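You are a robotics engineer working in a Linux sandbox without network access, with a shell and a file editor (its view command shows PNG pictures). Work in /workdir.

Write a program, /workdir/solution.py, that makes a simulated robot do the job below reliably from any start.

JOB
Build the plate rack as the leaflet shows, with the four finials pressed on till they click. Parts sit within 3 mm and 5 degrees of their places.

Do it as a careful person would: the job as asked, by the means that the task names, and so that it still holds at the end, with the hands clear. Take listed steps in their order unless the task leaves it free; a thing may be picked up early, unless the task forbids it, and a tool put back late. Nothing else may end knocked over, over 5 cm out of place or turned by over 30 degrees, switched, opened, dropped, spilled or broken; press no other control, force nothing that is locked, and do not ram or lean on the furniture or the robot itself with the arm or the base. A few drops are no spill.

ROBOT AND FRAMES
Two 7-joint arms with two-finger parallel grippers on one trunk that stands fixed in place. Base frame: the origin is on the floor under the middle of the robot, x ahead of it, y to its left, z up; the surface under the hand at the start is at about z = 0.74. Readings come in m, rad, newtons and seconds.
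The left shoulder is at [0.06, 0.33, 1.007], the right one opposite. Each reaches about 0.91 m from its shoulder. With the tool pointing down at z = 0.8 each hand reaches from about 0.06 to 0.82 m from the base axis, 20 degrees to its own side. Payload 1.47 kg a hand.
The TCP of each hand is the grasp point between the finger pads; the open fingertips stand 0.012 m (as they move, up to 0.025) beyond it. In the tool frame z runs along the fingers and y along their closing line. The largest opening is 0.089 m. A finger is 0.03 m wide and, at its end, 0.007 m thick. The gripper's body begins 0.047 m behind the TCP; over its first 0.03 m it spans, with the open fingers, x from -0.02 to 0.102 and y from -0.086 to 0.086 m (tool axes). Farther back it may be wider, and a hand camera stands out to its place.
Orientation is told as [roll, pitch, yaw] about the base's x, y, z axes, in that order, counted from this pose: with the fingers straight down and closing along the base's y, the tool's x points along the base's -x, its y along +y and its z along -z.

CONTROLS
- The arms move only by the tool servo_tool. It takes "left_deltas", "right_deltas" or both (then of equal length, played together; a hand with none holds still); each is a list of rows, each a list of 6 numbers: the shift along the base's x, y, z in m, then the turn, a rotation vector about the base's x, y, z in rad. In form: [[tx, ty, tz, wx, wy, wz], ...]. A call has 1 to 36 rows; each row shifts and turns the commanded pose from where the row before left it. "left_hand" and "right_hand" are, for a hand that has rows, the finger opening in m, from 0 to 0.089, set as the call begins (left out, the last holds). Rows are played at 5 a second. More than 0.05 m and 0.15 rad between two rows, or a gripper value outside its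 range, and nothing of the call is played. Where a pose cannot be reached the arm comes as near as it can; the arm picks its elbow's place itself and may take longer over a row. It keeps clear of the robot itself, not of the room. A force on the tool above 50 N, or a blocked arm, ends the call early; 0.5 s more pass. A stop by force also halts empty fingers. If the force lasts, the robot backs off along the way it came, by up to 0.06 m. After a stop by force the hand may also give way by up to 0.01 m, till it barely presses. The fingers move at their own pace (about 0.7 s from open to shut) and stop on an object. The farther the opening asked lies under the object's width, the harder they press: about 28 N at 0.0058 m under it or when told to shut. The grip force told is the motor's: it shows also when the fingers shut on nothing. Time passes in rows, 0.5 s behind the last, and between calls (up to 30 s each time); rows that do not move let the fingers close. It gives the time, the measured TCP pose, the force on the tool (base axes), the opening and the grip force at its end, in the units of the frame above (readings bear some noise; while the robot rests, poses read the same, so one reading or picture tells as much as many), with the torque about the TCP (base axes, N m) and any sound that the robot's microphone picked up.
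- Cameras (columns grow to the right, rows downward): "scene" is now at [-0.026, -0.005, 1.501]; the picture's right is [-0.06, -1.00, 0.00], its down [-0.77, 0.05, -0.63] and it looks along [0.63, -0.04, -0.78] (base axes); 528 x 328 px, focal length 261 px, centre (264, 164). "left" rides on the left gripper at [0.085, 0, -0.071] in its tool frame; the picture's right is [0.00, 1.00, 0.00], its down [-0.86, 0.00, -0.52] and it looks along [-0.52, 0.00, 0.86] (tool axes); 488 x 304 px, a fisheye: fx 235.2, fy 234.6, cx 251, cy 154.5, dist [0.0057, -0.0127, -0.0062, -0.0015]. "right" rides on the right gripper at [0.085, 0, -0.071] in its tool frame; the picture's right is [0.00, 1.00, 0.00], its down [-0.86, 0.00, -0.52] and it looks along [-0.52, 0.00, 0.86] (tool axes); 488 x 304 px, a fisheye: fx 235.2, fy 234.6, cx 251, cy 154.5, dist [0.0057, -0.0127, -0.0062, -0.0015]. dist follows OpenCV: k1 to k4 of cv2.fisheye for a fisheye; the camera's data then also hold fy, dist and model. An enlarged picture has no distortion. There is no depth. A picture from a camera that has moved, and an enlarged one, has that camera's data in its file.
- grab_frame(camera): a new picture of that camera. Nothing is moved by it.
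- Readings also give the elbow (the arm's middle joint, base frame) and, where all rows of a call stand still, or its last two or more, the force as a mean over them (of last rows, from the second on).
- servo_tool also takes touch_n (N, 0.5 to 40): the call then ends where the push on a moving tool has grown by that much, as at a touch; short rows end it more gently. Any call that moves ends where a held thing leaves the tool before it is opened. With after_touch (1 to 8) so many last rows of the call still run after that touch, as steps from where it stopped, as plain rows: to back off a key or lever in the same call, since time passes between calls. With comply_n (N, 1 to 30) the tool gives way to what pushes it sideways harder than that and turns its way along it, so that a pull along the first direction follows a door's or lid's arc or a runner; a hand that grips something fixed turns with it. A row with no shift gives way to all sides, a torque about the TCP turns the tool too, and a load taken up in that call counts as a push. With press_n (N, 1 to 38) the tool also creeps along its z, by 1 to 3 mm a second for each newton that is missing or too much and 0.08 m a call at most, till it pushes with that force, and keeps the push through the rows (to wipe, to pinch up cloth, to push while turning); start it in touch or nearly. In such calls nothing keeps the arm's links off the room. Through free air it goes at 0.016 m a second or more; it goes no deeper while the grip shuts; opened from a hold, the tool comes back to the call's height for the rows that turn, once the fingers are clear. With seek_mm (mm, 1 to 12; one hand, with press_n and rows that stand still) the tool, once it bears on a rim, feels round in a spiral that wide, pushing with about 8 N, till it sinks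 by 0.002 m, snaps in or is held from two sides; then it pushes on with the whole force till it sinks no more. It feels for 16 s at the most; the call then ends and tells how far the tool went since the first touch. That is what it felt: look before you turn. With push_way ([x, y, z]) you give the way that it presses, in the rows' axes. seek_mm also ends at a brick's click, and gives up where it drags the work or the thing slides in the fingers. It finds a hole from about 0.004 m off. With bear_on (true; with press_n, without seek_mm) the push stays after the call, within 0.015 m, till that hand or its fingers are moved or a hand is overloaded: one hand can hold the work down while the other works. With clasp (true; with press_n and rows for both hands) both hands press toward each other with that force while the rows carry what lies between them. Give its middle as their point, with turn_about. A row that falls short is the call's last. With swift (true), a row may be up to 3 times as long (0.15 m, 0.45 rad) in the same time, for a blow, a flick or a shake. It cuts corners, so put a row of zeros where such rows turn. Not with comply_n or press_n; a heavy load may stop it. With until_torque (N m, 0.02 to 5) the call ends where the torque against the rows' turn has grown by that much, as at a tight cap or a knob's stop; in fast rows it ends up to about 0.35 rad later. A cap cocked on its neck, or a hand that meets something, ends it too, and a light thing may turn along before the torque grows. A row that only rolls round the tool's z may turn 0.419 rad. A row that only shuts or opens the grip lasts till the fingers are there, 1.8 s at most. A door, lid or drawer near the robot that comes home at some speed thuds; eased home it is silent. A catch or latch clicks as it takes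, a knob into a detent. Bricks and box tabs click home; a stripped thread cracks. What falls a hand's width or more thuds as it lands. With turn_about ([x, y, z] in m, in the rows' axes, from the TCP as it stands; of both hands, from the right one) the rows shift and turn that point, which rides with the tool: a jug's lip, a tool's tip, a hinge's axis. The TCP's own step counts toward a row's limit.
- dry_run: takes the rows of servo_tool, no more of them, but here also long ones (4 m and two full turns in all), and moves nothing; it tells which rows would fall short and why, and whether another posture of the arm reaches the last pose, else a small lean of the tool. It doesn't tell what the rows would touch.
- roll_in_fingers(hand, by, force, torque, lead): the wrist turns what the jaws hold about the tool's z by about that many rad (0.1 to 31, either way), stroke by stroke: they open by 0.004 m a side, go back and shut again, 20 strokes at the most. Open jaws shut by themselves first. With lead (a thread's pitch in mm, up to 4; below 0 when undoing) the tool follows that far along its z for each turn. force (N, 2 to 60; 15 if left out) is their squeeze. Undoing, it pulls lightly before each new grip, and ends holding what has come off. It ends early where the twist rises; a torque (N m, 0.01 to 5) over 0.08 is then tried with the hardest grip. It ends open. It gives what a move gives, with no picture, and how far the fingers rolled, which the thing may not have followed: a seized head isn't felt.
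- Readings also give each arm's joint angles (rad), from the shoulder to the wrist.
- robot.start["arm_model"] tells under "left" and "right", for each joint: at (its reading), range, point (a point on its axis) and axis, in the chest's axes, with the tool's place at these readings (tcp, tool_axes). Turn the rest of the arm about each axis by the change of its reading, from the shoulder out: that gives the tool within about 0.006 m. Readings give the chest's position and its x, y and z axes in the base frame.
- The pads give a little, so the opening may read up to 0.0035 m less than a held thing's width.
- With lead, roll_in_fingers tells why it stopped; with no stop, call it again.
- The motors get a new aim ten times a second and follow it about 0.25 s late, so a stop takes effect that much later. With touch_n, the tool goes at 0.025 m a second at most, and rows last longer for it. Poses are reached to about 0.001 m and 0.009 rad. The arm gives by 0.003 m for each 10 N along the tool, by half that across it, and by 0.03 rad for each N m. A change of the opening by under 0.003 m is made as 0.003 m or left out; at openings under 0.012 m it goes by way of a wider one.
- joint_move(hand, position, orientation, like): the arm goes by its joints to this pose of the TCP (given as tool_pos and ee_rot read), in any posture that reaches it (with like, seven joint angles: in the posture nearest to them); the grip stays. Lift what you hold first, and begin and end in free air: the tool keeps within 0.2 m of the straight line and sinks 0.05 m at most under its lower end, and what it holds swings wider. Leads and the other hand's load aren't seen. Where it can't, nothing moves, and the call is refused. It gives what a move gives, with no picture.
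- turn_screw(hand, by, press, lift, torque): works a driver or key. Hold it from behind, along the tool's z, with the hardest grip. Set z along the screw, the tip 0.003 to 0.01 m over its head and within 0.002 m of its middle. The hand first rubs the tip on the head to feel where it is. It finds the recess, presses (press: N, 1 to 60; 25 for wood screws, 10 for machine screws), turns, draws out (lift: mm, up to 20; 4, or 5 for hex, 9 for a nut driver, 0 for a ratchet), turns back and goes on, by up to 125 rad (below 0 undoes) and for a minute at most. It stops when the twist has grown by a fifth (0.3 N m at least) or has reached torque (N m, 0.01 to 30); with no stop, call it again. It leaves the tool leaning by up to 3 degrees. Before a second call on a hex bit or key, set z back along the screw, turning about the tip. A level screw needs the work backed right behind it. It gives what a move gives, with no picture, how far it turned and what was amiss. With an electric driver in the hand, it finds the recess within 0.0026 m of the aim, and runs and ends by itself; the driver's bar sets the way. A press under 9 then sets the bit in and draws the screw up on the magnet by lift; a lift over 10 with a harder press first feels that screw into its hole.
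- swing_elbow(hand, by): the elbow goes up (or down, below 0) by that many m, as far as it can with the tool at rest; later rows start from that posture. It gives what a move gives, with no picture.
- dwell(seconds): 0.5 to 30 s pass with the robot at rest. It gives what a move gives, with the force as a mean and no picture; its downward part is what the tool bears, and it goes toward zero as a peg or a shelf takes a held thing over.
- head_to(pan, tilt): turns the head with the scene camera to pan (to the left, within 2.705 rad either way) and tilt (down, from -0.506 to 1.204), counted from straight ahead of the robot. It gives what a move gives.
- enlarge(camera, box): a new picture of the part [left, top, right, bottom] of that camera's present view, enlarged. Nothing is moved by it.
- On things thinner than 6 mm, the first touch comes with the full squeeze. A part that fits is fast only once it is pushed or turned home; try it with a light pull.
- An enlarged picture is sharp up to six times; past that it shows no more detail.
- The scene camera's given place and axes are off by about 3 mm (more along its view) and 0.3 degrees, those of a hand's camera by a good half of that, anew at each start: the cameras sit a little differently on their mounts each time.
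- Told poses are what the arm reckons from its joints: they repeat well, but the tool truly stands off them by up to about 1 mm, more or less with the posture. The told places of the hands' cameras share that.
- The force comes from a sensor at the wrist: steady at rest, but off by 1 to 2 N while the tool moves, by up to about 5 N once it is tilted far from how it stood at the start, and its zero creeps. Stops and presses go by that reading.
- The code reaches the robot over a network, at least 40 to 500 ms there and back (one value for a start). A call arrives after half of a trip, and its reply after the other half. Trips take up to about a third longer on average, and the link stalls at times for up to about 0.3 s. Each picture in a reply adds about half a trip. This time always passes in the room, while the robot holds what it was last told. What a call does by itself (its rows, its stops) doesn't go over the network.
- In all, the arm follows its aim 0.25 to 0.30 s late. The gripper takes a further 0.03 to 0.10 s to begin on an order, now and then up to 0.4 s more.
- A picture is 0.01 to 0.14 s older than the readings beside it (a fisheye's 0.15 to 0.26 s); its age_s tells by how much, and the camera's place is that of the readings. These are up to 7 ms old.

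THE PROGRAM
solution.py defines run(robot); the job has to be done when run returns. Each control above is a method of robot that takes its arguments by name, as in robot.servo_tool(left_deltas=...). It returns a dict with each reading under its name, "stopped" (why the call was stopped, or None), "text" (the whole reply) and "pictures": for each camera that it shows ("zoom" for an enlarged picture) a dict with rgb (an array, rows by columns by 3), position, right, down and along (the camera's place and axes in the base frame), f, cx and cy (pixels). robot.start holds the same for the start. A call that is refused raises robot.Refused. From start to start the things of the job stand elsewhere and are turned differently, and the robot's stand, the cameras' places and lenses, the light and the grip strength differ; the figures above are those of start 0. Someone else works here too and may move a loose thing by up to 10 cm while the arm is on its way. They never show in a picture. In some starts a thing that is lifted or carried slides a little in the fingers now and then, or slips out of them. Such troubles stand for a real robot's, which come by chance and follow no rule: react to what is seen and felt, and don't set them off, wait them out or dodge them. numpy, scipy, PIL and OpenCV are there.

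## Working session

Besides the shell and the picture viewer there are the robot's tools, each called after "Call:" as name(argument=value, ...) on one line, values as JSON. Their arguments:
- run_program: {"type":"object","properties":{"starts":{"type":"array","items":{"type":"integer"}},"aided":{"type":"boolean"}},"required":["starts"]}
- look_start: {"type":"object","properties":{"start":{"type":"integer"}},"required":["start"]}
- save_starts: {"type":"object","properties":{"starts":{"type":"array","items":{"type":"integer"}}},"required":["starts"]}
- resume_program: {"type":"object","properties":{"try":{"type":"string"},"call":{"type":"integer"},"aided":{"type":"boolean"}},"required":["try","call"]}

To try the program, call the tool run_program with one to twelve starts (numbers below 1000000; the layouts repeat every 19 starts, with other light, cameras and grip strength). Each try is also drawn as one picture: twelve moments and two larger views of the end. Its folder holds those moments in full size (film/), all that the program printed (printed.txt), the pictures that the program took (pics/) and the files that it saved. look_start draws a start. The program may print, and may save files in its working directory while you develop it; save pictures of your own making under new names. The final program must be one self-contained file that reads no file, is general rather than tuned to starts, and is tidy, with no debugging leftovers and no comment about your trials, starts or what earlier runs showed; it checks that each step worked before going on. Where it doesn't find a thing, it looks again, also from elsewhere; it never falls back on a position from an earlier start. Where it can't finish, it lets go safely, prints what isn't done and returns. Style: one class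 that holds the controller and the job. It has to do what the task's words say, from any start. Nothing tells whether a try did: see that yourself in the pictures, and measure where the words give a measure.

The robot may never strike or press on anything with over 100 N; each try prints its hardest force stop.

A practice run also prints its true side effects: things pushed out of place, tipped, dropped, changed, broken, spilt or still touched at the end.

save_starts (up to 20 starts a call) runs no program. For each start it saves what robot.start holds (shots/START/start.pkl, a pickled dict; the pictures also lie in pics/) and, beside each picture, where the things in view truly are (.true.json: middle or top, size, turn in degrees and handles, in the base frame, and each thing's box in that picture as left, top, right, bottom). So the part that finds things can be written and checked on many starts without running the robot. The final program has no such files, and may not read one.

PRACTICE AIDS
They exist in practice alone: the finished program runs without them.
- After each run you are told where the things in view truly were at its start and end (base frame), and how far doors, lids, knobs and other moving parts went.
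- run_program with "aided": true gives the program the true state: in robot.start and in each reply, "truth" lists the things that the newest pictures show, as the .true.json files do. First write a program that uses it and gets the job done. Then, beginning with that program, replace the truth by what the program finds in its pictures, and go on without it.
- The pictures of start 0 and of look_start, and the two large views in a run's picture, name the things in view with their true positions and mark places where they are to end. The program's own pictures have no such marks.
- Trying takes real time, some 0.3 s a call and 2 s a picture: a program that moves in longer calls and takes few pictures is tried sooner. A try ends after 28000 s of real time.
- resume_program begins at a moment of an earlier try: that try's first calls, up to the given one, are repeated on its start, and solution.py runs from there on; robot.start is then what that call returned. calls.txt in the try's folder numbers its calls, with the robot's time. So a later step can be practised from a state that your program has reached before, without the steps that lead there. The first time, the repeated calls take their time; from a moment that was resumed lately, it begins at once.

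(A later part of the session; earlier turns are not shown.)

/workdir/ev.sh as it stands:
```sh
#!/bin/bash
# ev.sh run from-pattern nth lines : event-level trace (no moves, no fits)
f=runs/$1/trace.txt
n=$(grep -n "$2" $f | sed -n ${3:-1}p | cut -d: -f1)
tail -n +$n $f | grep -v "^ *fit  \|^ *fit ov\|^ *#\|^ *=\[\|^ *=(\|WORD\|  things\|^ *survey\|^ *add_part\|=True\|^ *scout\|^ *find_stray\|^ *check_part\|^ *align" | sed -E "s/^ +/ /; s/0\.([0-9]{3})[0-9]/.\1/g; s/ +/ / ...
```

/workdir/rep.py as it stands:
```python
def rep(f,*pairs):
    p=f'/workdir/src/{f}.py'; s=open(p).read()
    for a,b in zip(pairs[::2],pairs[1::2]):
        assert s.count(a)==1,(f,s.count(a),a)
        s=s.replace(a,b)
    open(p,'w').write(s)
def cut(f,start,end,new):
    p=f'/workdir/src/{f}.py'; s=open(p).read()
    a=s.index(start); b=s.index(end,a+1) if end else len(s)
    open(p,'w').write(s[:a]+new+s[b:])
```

Call:
run_program(starts=[76,77,80,85,87,88,89,92,94,97], aided=true)

```text
start 76: the program ran to its end; ended at 1967 s after 1165 calls; force stops 0; side effects: none; picture: runs/024_start76/film.png
truly, at the start (base frame, m): plate rack base middle [0.694, 0.003, 0.751], turned -89.0 degrees; corner post middle [0.703, 0.369, 0.818], turned -90.0 degrees; corner post middle [0.703, 0.323, 0.818], turned -90.0 degrees; corner post middle [0.703, 0.277, 0.818], turned -90.0 degrees; corner post middle [0.703, 0.231, 0.818], turned -90.0 degrees; dowel middle [0.655, 0.369, 0.804], turned -90.0 degrees; dowel middle [0.655, 0.323, 0.804], turned -90.0 degrees; dowel middle [0.655, 0.277, 0.804], turned -90.0 degrees; dowel middle [0.655, 0.231, 0.804], turned -90.0 degrees; dowel middle [0.607, 0.369, 0.804], turned -90.0 degrees; dowel middle [0.607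, 0.323, 0.804], turned -90.0 degrees; dowel middle [0.607, 0.277, 0.804], turned -90.0 degrees; dowel middle [0.607, 0.231, 0.804], turned -90.0 degrees; drilled top rail middle [0.715, -0.223, 0.76], turned 0.0 degrees; walnut cap strip middle [0.717, -0.327, 0.756], turned 1.0 degrees; drilled top rail middle [0.715, -0.281, 0.76], turned 0.0 degrees
truly, at the end (base frame, m): plate rack base middle [0.637, 0.014, 0.751], turned -90.0 degrees; corner post middle [0.586, 0.139, 0.814], turned -113.0 degrees; corner post middle [0.588, -0.111, 0.814], turned -126.0 degrees; corner post middle [0.686, 0.139, 0.814], turned -101.0 degrees; corner post middle [0.688, -0.111, 0.814], turned -117.0 degrees; dowel middle [0.586, 0.089, 0.805], turned -171.0 degrees; dowel middle [0.587, 0.039, 0.805], turned -118.0 degrees; dowel middle [0.587, -0.011, 0.805], turned -117.0 degrees; dowel middle [0.588, -0.061, 0.805], turned -117.0 degrees; dowel middle [0.687, 0.09, 0.805], turned -115.0 degrees; dowel middle [0.687, 0.04, 0.805], turned -114.0 degrees; dowel middle [0.687, -0.01, 0.805], turned -111.0 degrees; dowel middle [0.687, -0.06, 0.805], turned -112.0 degrees; drilled top rail middle [0.687, 0.015, 0.855], turned 90.0 degrees; walnut cap strip middle [0.688, 0.014, 0.867], turned 90.0 degrees; drilled top rail middle [0.587, 0.014, 0.855], turned 91.0 degrees
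INJ post.
INJ dowel.
a strip slipped out of the fingers.
INJ finial.
The rack is built.
real 2857 cpu 205 MB 403

start 77: the program ran to its end; ended at 3198 s after 1393 calls; force stops 0; side effects: pr finial3 on the floor; picture: runs/024_start77/film.png
truly, at the start (base frame, m): plate rack base middle [0.724, 0.144, 0.751], turned 93.0 degrees; corner post middle [0.703, 0.519, 0.818], turned -90.0 degrees; corner post middle [0.703, 0.473, 0.818], turned -90.0 degrees; corner post middle [0.703, 0.427, 0.818], turned -90.0 degrees; corner post middle [0.703, 0.381, 0.818], turned -90.0 degrees; dowel middle [0.655, 0.519, 0.804], turned -90.0 degrees; dowel middle [0.655, 0.473, 0.804], turned -90.0 degrees; dowel middle [0.655, 0.427, 0.804], turned -90.0 degrees; dowel middle [0.655, 0.381, 0.804], turned -90.0 degrees; dowel middle [0.607, 0.519, 0.804], turned -90.0 degrees; dowel middle [0.607, 0.473, 0.804], turned -90.0 degrees; dowel middle [0.607, 0.427, 0.804], turned -90.0 degrees; dowel middle [0.607, 0.381, 0.804], turned -90.0 degrees; drilled top rail middle [0.737, -0.091, 0.76], turned -170.0 degrees; walnut cap strip middle [0.751, -0.187, 0.756], turned 4.0 degrees; drilled top rail middle [0.646, -0.311, 0.748], turned 174.0 degrees
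truly, at the end (base frame, m): plate rack base middle [0.547, 0.131, 0.751], turned 92.0 degrees; corner post middle [0.492, 0.254, 0.814], turned -117.0 degrees; corner post middle [0.503, 0.004, 0.814], turned -134.0 degrees; corner post middle [0.592, 0.258, 0.814], turned -106.0 degrees; corner post middle [0.603, 0.009, 0.814], turned -125.0 degrees; dowel middle [0.494, 0.204, 0.805], turned -122.0 degrees; dowel middle [0.496, 0.154, 0.805], turned -146.0 degrees; dowel middle [0.499, 0.104, 0.805], turned -127.0 degrees; dowel middle [0.5, 0.054, 0.805], turned -128.0 degrees; dowel middle [0.596, 0.158, 0.805], turned -127.0 degrees; dowel middle [0.594, 0.208, 0.805], turned -115.0 degrees; dowel middle [0.598, 0.108, 0.805], turned -123.0 degrees; dowel middle [0.601, 0.058, 0.805], turned -123.0 degrees; drilled top rail middle [0.498, 0.129, 0.855], turned -88.0 degrees; walnut cap strip middle [0.597, 0.134, 0.867], turned 92.0 degrees; drilled top rail middle [0.598, 0.133, 0.855], turned -88.0 degrees
INJ post.
INJ rail.
INJ dowel.
a dowel is not where it was seen.
INJ finial.
a finial is nowhere to be seen.
a finial is nowhere to be seen.
a finial is nowhere to be seen.
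a finial is nowhere to be seen.
a finial is nowhere to be seen.
GAVE UP finial the same step failed again and again
The rack is built.
real 3560 cpu 400 MB 408

start 80: the program ran to its end; ended at 1506 s after 903 calls; force stops 0; side effects: pr dowel1 is still touched; picture: runs/024_start80/film.png
truly, at the start (base frame, m): plate rack base middle [0.689, 0.109, 0.751], turned 88.0 degrees; corner post middle [0.703, 0.469, 0.818], turned -90.0 degrees; corner post middle [0.703, 0.423, 0.818], turned -90.0 degrees; corner post middle [0.703, 0.377, 0.818], turned -90.0 degrees; corner post middle [0.703, 0.331, 0.818], turned -90.0 degrees; dowel middle [0.655, 0.469, 0.804], turned -90.0 degrees; dowel middle [0.655, 0.423, 0.804], turned -90.0 degrees; dowel middle [0.655, 0.377, 0.804], turned -90.0 degrees; dowel middle [0.655, 0.331, 0.804], turned -90.0 degrees; dowel middle [0.607, 0.469, 0.804], turned -90.0 degrees; dowel middle [0.607, 0.423, 0.804], turned -90.0 degrees; dowel middle [0.607, 0.377, 0.804], turned -90.0 degrees; dowel middle [0.607, 0.331, 0.804], turned -90.0 degrees; drilled top rail middle [0.715, -0.123, 0.76], turned 0.0 degrees; walnut cap strip middle [0.815, -0.203, 0.755], turned 11.0 degrees; drilled top rail middle [0.674, -0.074, 0.748], turned 1.0 degrees
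truly, at the end (base frame, m): plate rack base middle [0.572, 0.109, 0.751], turned 87.0 degrees; corner post middle [0.535, 0.231, 0.815], turned -113.0 degrees; corner post middle [0.515, -0.013, 0.814], turned -132.0 degrees; corner post middle [0.63, 0.231, 0.814], turned -105.0 degrees; corner post middle [0.615, -0.018, 0.814], turned -44.0 degrees; dowel middle [0.498, 0.178, 0.934], turned -27.0 degrees; dowel middle [0.352, 0.532, 0.763], turned 36.0 degrees; dowel middle [0.305, 0.637, 0.755], turned 55.0 degrees; dowel middle [0.339, 0.679, 0.754], turned 49.0 degrees; dowel middle [0.627, 0.181, 0.805], turned -119.0 degrees; dowel middle [0.624, 0.131, 0.805], turned -119.0 degrees; dowel middle [0.621, 0.081, 0.805], turned -120.0 degrees; dowel middle [0.618, 0.031, 0.805], turned -119.0 degrees; drilled top rail middle [0.623, 0.106, 0.855], turned 87.0 degrees; walnut cap strip middle [0.815, -0.203, 0.755], turned 11.0 degrees; drilled top rail middle [0.327, 0.59, 0.754], turned -131.0 degrees
INJ post.
INJ post.
INJ rail.
INJ dowel.
the left hand did not reach its place.
a dowel is not where it was seen.
the dowel in the hand and the rack cannot be made out.
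a dowel is not where it was seen.
GAVE UP dowel the same step failed again and again
the dowel in the hand and the rack cannot be made out.
the dowel in the hand and the rack cannot be made out.
the dowel in the hand and the rack cannot be made out.
the dowel in the hand and the rack cannot be made out.
the dowel in the hand and the rack cannot be made out.
GAVE UP dowel the same step failed again and again
The rack is built.
real 2019 cpu 198 MB 409

start 85: the program ran to its end; ended at 1490 s after 966 calls; force stops 0; side effects: none; picture: runs/024_start85/film.png
truly, at the start (base frame, m): plate rack base middle [0.751, 0.117, 0.751], turned -88.0 degrees; corner post middle [0.753, 0.469, 0.818], turned -90.0 degrees; corner post middle [0.753, 0.423, 0.818], turned -90.0 degrees; corner post middle [0.753, 0.377, 0.818], turned -90.0 degrees; corner post middle [0.753, 0.331, 0.818], turned -90.0 degrees; dowel middle [0.705, 0.469, 0.804], turned -90.0 degrees; dowel middle [0.705, 0.423, 0.804], turned -90.0 degrees; dowel middle [0.705, 0.377, 0.804], turned -90.0 degrees; dowel middle [0.705, 0.331, 0.804], turned -90.0 degrees; dowel middle [0.657, 0.469, 0.804], turned -90.0 degrees; dowel middle [0.657, 0.423, 0.804], turned -90.0 degrees; dowel middle [0.657, 0.377, 0.804], turned -90.0 degrees; dowel middle [0.657, 0.331, 0.804], turned -90.0 degrees; drilled top rail middle [0.781, -0.107, 0.76], turned 167.0 degrees; walnut cap strip middle [0.768, -0.247, 0.756], turned -1.0 degrees; drilled top rail middle [0.765, -0.181, 0.76], turned 0.0 degrees
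truly, at the end (base frame, m): plate rack base middle [0.56, 0.102, 0.751], turned -89.0 degrees; corner post middle [0.507, 0.225, 0.814], turned -115.0 degrees; corner post middle [0.513, -0.025, 0.814], turned -138.0 degrees; corner post middle [0.607, 0.227, 0.814], turned -104.0 degrees; corner post middle [0.614, -0.022, 0.814], turned -123.0 degrees; dowel middle [0.508, 0.175, 0.805], turned -121.0 degrees; dowel middle [0.51, 0.125, 0.805], turned -123.0 degrees; dowel middle [0.511, 0.075, 0.805], turned -134.0 degrees; dowel middle [0.512, 0.025, 0.805], turned -123.0 degrees; dowel middle [0.608, 0.178, 0.805], turned -118.0 degrees; dowel middle [0.61, 0.128, 0.805], turned -119.0 degrees; dowel middle [0.611, 0.078, 0.805], turned -121.0 degrees; dowel middle [0.612, 0.027, 0.805], turned -119.0 degrees; drilled top rail middle [0.611, 0.102, 0.855], turned -89.0 degrees; walnut cap strip middle [0.51, 0.1, 0.867], turned 91.0 degrees; drilled top rail middle [0.511, 0.1, 0.855], turned 91.0 degrees
INJ rail.
INJ dowel.
INJ dowel.
INJ strip.
The rack is built.
real 2244 cpu 166 MB 405

start 87: the program ran to its end; ended at 1312 s after 631 calls; force stops 0; side effects: pr dowel4 is still touched; picture: runs/024_start87/film.png
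truly, at the start (base frame, m): plate rack base middle [0.714, 0.164, 0.751], turned 93.0 degrees; corner post middle [0.653, 0.519, 0.818], turned -90.0 degrees; corner post middle [0.653, 0.473, 0.818], turned -90.0 degrees; corner post middle [0.653, 0.427, 0.818], turned -90.0 degrees; corner post middle [0.653, 0.381, 0.818], turned -90.0 degrees; dowel middle [0.605, 0.519, 0.804], turned -90.0 degrees; dowel middle [0.605, 0.473, 0.804], turned -90.0 degrees; dowel middle [0.605, 0.427, 0.804], turned -90.0 degrees; dowel middle [0.605, 0.381, 0.804], turned -90.0 degrees; dowel middle [0.557, 0.519, 0.804], turned -90.0 degrees; dowel middle [0.557, 0.473, 0.804], turned -90.0 degrees; dowel middle [0.557, 0.427, 0.804], turned -90.0 degrees; dowel middle [0.557, 0.381, 0.804], turned -90.0 degrees; drilled top rail middle [0.665, -0.073, 0.76], turned 0.0 degrees; walnut cap strip middle [0.665, -0.189, 0.756], turned 0.0 degrees; drilled top rail middle [0.665, -0.131, 0.76], turned 0.0 degrees
truly, at the end (base frame, m): plate rack base middle [0.551, 0.123, 0.751], turned 94.0 degrees; corner post middle [0.482, 0.248, 0.815], turned -118.0 degrees; corner post middle [0.502, -0.001, 0.815], turned 131.0 degrees; corner post middle [0.593, 0.251, 0.814], turned -108.0 degrees; corner post middle [0.61, 0.001, 0.814], turned -126.0 degrees; dowel middle [0.605, 0.519, 0.804], turned -90.0 degrees; dowel middle [0.605, 0.473, 0.804], turned -90.0 degrees; dowel middle [0.605, 0.427, 0.804], turned -90.0 degrees; dowel middle [0.462, 0.07, 0.934], turned -175.0 degrees; dowel middle [0.596, 0.201, 0.805], turned -124.0 degrees; dowel middle [0.6, 0.151, 0.805], turned -123.0 degrees; dowel middle [0.603, 0.101, 0.805], turned -124.0 degrees; dowel middle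 [0.606, 0.051, 0.805], turned -124.0 degrees; drilled top rail middle [0.485, 0.126, 0.857], turned 95.0 degrees; walnut cap strip middle [0.665, -0.189, 0.756], turned 0.0 degrees; drilled top rail middle [0.602, 0.126, 0.855], turned 94.0 degrees
INJ post.
INJ dowel.
there is no free way for the left hand.
a dowel is not where it was seen.
the dowel in the hand and the rack cannot be made out.
the dowel in the hand and the rack cannot be made out.
GAVE UP dowel the same step failed again and again
The rack is built.
real 1688 cpu 190 MB 392

start 88: the program ran to its end; ended at 1892 s after 1048 calls; force stops 0; side effects: none; picture: runs/024_start88/film.png
truly, at the start (base frame, m): plate rack base middle [0.707, -0.01, 0.751], turned -69.0 degrees; corner post middle [0.653, 0.319, 0.818], turned -90.0 degrees; corner post middle [0.653, 0.273, 0.818], turned -90.0 degrees; corner post middle [0.653, 0.227, 0.818], turned -90.0 degrees; corner post middle [0.653, 0.181, 0.818], turned -90.0 degrees; dowel middle [0.605, 0.319, 0.804], turned -90.0 degrees; dowel middle [0.605, 0.273, 0.804], turned -90.0 degrees; dowel middle [0.605, 0.227, 0.804], turned -90.0 degrees; dowel middle [0.605, 0.181, 0.804], turned -90.0 degrees; dowel middle [0.557, 0.319, 0.804], turned -90.0 degrees; dowel middle [0.557, 0.273, 0.804], turned -90.0 degrees; dowel middle [0.557, 0.227, 0.804], turned -90.0 degrees; dowel middle [0.557, 0.181, 0.804], turned -90.0 degrees; drilled top rail middle [0.665, -0.273, 0.76], turned 0.0 degrees; walnut cap strip middle [0.668, -0.381, 0.756], turned -3.0 degrees; drilled top rail middle [0.665, -0.331, 0.76], turned 0.0 degrees
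truly, at the end (base frame, m): plate rack base middle [0.542, -0.067, 0.751], turned -65.0 degrees; corner post middle [0.445, 0.025, 0.814], turned -127.0 degrees; corner post middle [0.549, -0.202, 0.814], turned 4.0 degrees; corner post middle [0.536, 0.067, 0.814], turned -108.0 degrees; corner post middle [0.64, -0.16, 0.814], turned -122.0 degrees; dowel middle [0.466, -0.02, 0.805], turned -103.0 degrees; dowel middle [0.487, -0.066, 0.805], turned -125.0 degrees; dowel middle [0.507, -0.111, 0.805], turned -124.0 degrees; dowel middle [0.528, -0.156, 0.805], turned -123.0 degrees; dowel middle [0.556, 0.021, 0.805], turned -120.0 degrees; dowel middle [0.577, -0.024, 0.805], turned -117.0 degrees; dowel middle [0.598, -0.069, 0.805], turned -114.0 degrees; dowel middle [0.619, -0.115, 0.805], turned -115.0 degrees; drilled top rail middle [0.497, -0.088, 0.855], turned -65.0 degrees; walnut cap strip middle [0.497, -0.088, 0.867], turned 115.0 degrees; drilled top rail middle [0.588, -0.047, 0.855], turned 115.0 degrees
INJ post.
INJ post.
the post in the hand and the rack cannot be made out.
INJ rail.
INJ rail.
INJ dowel.
the left hand did not reach its place.
The rack is built.
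real 2667 cpu 228 MB 408

start 89: the program ran to its end; ended at 1632 s after 1026 calls; force stops 0; side effects: none; picture: runs/024_start89/film.png
truly, at the start (base frame, m): plate rack base middle [0.62, 0.117, 0.751], turned -87.0 degrees; corner post middle [0.603, 0.469, 0.818], turned -90.0 degrees; corner post middle [0.603, 0.423, 0.818], turned -90.0 degrees; corner post middle [0.603, 0.377, 0.818], turned -90.0 degrees; corner post middle [0.603, 0.331, 0.818], turned -90.0 degrees; dowel middle [0.555, 0.469, 0.804], turned -90.0 degrees; dowel middle [0.555, 0.423, 0.804], turned -90.0 degrees; dowel middle [0.555, 0.377, 0.804], turned -90.0 degrees; dowel middle [0.555, 0.331, 0.804], turned -90.0 degrees; dowel middle [0.507, 0.469, 0.804], turned -90.0 degrees; dowel middle [0.507, 0.423, 0.804], turned -90.0 degrees; dowel middle [0.507, 0.377, 0.804], turned -90.0 degrees; dowel middle [0.507, 0.331, 0.804], turned -90.0 degrees; drilled top rail middle [0.593, -0.108, 0.76], turned -165.0 degrees; walnut cap strip middle [0.615, -0.239, 0.756], turned 0.0 degrees; drilled top rail middle [0.688, -0.187, 0.76], turned 0.0 degrees
truly, at the end (base frame, m): plate rack base middle [0.574, 0.086, 0.751], turned -87.0 degrees; corner post middle [0.518, 0.209, 0.814], turned -119.0 degrees; corner post middle [0.53, -0.041, 0.814], turned -138.0 degrees; corner post middle [0.618, 0.213, 0.814], turned -107.0 degrees; corner post middle [0.63, -0.036, 0.814], turned -115.0 degrees; dowel middle [0.521, 0.159, 0.805], turned -112.0 degrees; dowel middle [0.523, 0.109, 0.805], turned -127.0 degrees; dowel middle [0.525, 0.059, 0.805], turned -127.0 degrees; dowel middle [0.528, 0.009, 0.805], turned -124.0 degrees; dowel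 middle [0.62, 0.164, 0.805], turned -121.0 degrees; dowel middle [0.623, 0.114, 0.805], turned -123.0 degrees; dowel middle [0.625, 0.064, 0.805], turned -122.0 degrees; dowel middle [0.627, 0.014, 0.805], turned -119.0 degrees; drilled top rail middle [0.624, 0.088, 0.855], turned 93.0 degrees; walnut cap strip middle [0.624, 0.088, 0.867], turned 93.0 degrees; drilled top rail middle [0.524, 0.083, 0.855], turned 93.0 degrees
INJ post.
INJ rail.
INJ dowel.
INJ strip.
the fingers did not close on a strip.
INJ strip.
The rack is built.
real 2321 cpu 200 MB 416

start 92: the program ran to its end; ended at 2778 s after 1425 calls; force stops 0; side effects: none; picture: runs/024_start92/film.png
truly, at the start (base frame, m): plate rack base middle [0.683, 0.094, 0.751], turned -88.0 degrees; corner post middle [0.703, 0.469, 0.818], turned -90.0 degrees; corner post middle [0.703, 0.423, 0.818], turned -90.0 degrees; corner post middle [0.703, 0.377, 0.818], turned -90.0 degrees; corner post middle [0.703, 0.331, 0.818], turned -90.0 degrees; dowel middle [0.655, 0.469, 0.804], turned -90.0 degrees; dowel middle [0.655, 0.423, 0.804], turned -90.0 degrees; dowel middle [0.655, 0.377, 0.804], turned -90.0 degrees; dowel middle [0.655, 0.331, 0.804], turned -90.0 degrees; dowel middle [0.607, 0.469, 0.804], turned -90.0 degrees; dowel middle [0.607, 0.423, 0.804], turned -90.0 degrees; dowel middle [0.607, 0.377, 0.804], turned -90.0 degrees; dowel middle [0.607, 0.331, 0.804], turned -90.0 degrees; drilled top rail middle [0.73, -0.144, 0.76], turned 6.0 degrees; walnut cap strip middle [0.754, -0.247, 0.756], turned 0.0 degrees; drilled top rail middle [0.527, -0.082, 0.748], turned -89.0 degrees
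truly, at the end (base frame, m): plate rack base middle [0.549, 0.123, 0.751], turned -89.0 degrees; corner post middle [0.497, 0.247, 0.814], turned -113.0 degrees; corner post middle [0.501, -0.002, 0.814], turned -138.0 degrees; corner post middle [0.597, 0.249, 0.814], turned -102.0 degrees; corner post middle [0.602, 0.0, 0.814], turned -122.0 degrees; dowel middle [0.498, 0.197, 0.805], turned -120.0 degrees; dowel middle [0.499, 0.147, 0.805], turned -122.0 degrees; dowel middle [0.499, 0.097, 0.805], turned -124.0 degrees; dowel middle [0.5, 0.047, 0.805], turned -123.0 degrees; dowel middle [0.598, 0.199, 0.805], turned -116.0 degrees; dowel middle [0.599, 0.149, 0.805], turned -124.0 degrees; dowel middle [0.6, 0.099, 0.805], turned -120.0 degrees; dowel middle [0.601, 0.049, 0.806], turned -117.0 degrees; drilled top rail middle [0.499, 0.122, 0.855], turned 91.0 degrees; walnut cap strip middle [0.499, 0.123, 0.867], turned 91.0 degrees; drilled top rail middle [0.6, 0.124, 0.855], turned -89.0 degrees
INJ post.
INJ post.
INJ dowel.
INJ strip.
INJ finial.
a finial is not where it was seen.
the right hand did not reach its place.
the right hand did not reach its place.
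the right hand did not reach its place.
the right hand did not reach its place.
the right hand did not reach its place.
the right hand did not reach its place.
GAVE UP finial the same step failed again and again
The rack is built.
real 3166 cpu 362 MB 406

start 94: the program ran to its end; ended at 567 s after 307 calls; force stops 0; side effects: none; picture: runs/024_start94/film.png
truly, at the start (base frame, m): plate rack base middle [0.75, 0.108, 0.751], turned -73.0 degrees; corner post middle [0.703, 0.469, 0.818], turned -90.0 degrees; corner post middle [0.703, 0.423, 0.818], turned -90.0 degrees; corner post middle [0.703, 0.377, 0.818], turned -90.0 degrees; corner post middle [0.703, 0.331, 0.818], turned -90.0 degrees; dowel middle [0.655, 0.469, 0.804], turned -90.0 degrees; dowel middle [0.655, 0.423, 0.804], turned -90.0 degrees; dowel middle [0.655, 0.377, 0.804], turned -90.0 degrees; dowel middle [0.655, 0.331, 0.804], turned -90.0 degrees; dowel middle [0.607, 0.469, 0.804], turned -90.0 degrees; dowel middle [0.607, 0.423, 0.804], turned -90.0 degrees; dowel middle [0.607, 0.377, 0.804], turned -90.0 degrees; dowel middle [0.607, 0.331, 0.804], turned -90.0 degrees; drilled top rail middle [0.661, -0.079, 0.754], turned 2.0 degrees; walnut cap strip middle [0.715, -0.239, 0.756], turned 0.0 degrees; drilled top rail middle [0.796, -0.18, 0.76], turned -6.0 degrees
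truly, at the end (base frame, m): plate rack base middle [0.526, 0.104, 0.751], turned -73.0 degrees; corner post middle [0.516, -0.03, 0.814], turned -140.0 degrees; corner post middle [0.536, 0.239, 0.814], turned -109.0 degrees; corner post middle [0.873, 0.327, 0.752], turned -22.0 degrees; corner post middle [0.611, 0.0, 0.814], turned -121.0 degrees; dowel middle [0.655, 0.469, 0.804], turned -90.0 degrees; dowel middle [0.655, 0.423, 0.804], turned -90.0 degrees; dowel middle [0.655, 0.377, 0.804], turned -90.0 degrees; dowel middle [0.65, 0.327, 0.804], turned -89.0 degrees; dowel middle [0.607, 0.469, 0.804], turned -90.0 degrees; dowel middle [0.607, 0.423, 0.804], turned -90.0 degrees; dowel middle [0.607, 0.377, 0.804], turned -90.0 degrees; dowel middle [0.607, 0.331, 0.804], turned -90.0 degrees; drilled top rail middle [0.661, -0.079, 0.754], turned 2.0 degrees; walnut cap strip middle [0.715, -0.239, 0.756], turned 0.0 degrees; drilled top rail middle [0.796, -0.18, 0.76], turned -6.0 degrees
a finial is not where it was seen.
INJ post.
INJ post.
INJ post.
no hand gets at a post.
no hand gets at a post.
no hand gets at a post.
no hand gets at a post.
no hand gets at a post.
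GAVE UP post the same step failed again and again
The rack is built.
real 660 cpu 117 MB 393

start 97: the program ran to its end; ended at 2325 s after 1262 calls; force stops 0; side effects: none; picture: runs/024_start97/film.png
truly, at the start (base frame, m): plate rack base middle [0.664, -0.046, 0.751], turned 83.0 degrees; corner post middle [0.603, 0.319, 0.818], turned -90.0 degrees; corner post middle [0.603, 0.273, 0.818], turned -90.0 degrees; corner post middle [0.603, 0.227, 0.818], turned -90.0 degrees; corner post middle [0.603, 0.181, 0.818], turned -90.0 degrees; dowel middle [0.555, 0.319, 0.804], turned -90.0 degrees; dowel middle [0.555, 0.273, 0.804], turned -90.0 degrees; dowel middle [0.555, 0.227, 0.804], turned -90.0 degrees; dowel middle [0.555, 0.181, 0.804], turned -90.0 degrees; dowel middle [0.507, 0.319, 0.804], turned -90.0 degrees; dowel middle [0.507, 0.273, 0.804], turned -90.0 degrees; dowel middle [0.507, 0.227, 0.804], turned -90.0 degrees; dowel middle [0.507, 0.181, 0.804], turned -90.0 degrees; drilled top rail middle [0.417, -0.236, 0.748], turned 81.0 degrees; walnut cap strip middle [0.615, -0.389, 0.756], turned 0.0 degrees; drilled top rail middle [0.615, -0.331, 0.76], turned 0.0 degrees
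truly, at the end (base frame, m): plate rack base middle [0.623, -0.021, 0.751], turned 83.0 degrees; corner post middle [0.587, 0.108, 0.814], turned -109.0 degrees; corner post middle [0.559, -0.14, 0.814], turned -171.0 degrees; corner post middle [0.687, 0.097, 0.814], turned 164.0 degrees; corner post middle [0.659, -0.151, 0.814], turned -116.0 degrees; dowel middle [0.576, 0.009, 0.805], turned -109.0 degrees; dowel middle [0.571, -0.04, 0.805], turned -119.0 degrees; dowel middle [0.565, -0.09, 0.805], turned -118.0 degrees; dowel middle [0.681, 0.047, 0.805], turned -98.0 degrees; dowel middle [0.676, -0.002, 0.805], turned -116.0 degrees; dowel middle [0.67, -0.052, 0.805], turned -120.0 degrees; dowel middle [0.664, -0.102, 0.806], turned -122.0 degrees; dowel middle [0.621, 0.043, 0.768], turned 159.0 degrees; drilled top rail middle [0.574, -0.016, 0.855], turned 84.0 degrees; walnut cap strip middle [0.673, -0.027, 0.867], turned 83.0 degrees; drilled top rail middle [0.673, -0.027, 0.855], turned 83.0 degrees
INJ post.
the left hand did not reach its place.
a post slipped out of the fingers.
INJ rail.
INJ dowel.
the dowel does not go down.
the dowel does not go down.
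no hand gets at a dowel.
no hand gets at a dowel.
no hand gets at a dowel.
no hand gets at a dowel.
no hand gets at a dowel.
GAVE UP dowel the same step failed again and again
INJ strip.
a finial slipped out of the fingers.
The rack is built.
real 3700 cpu 1025 MB 409
```

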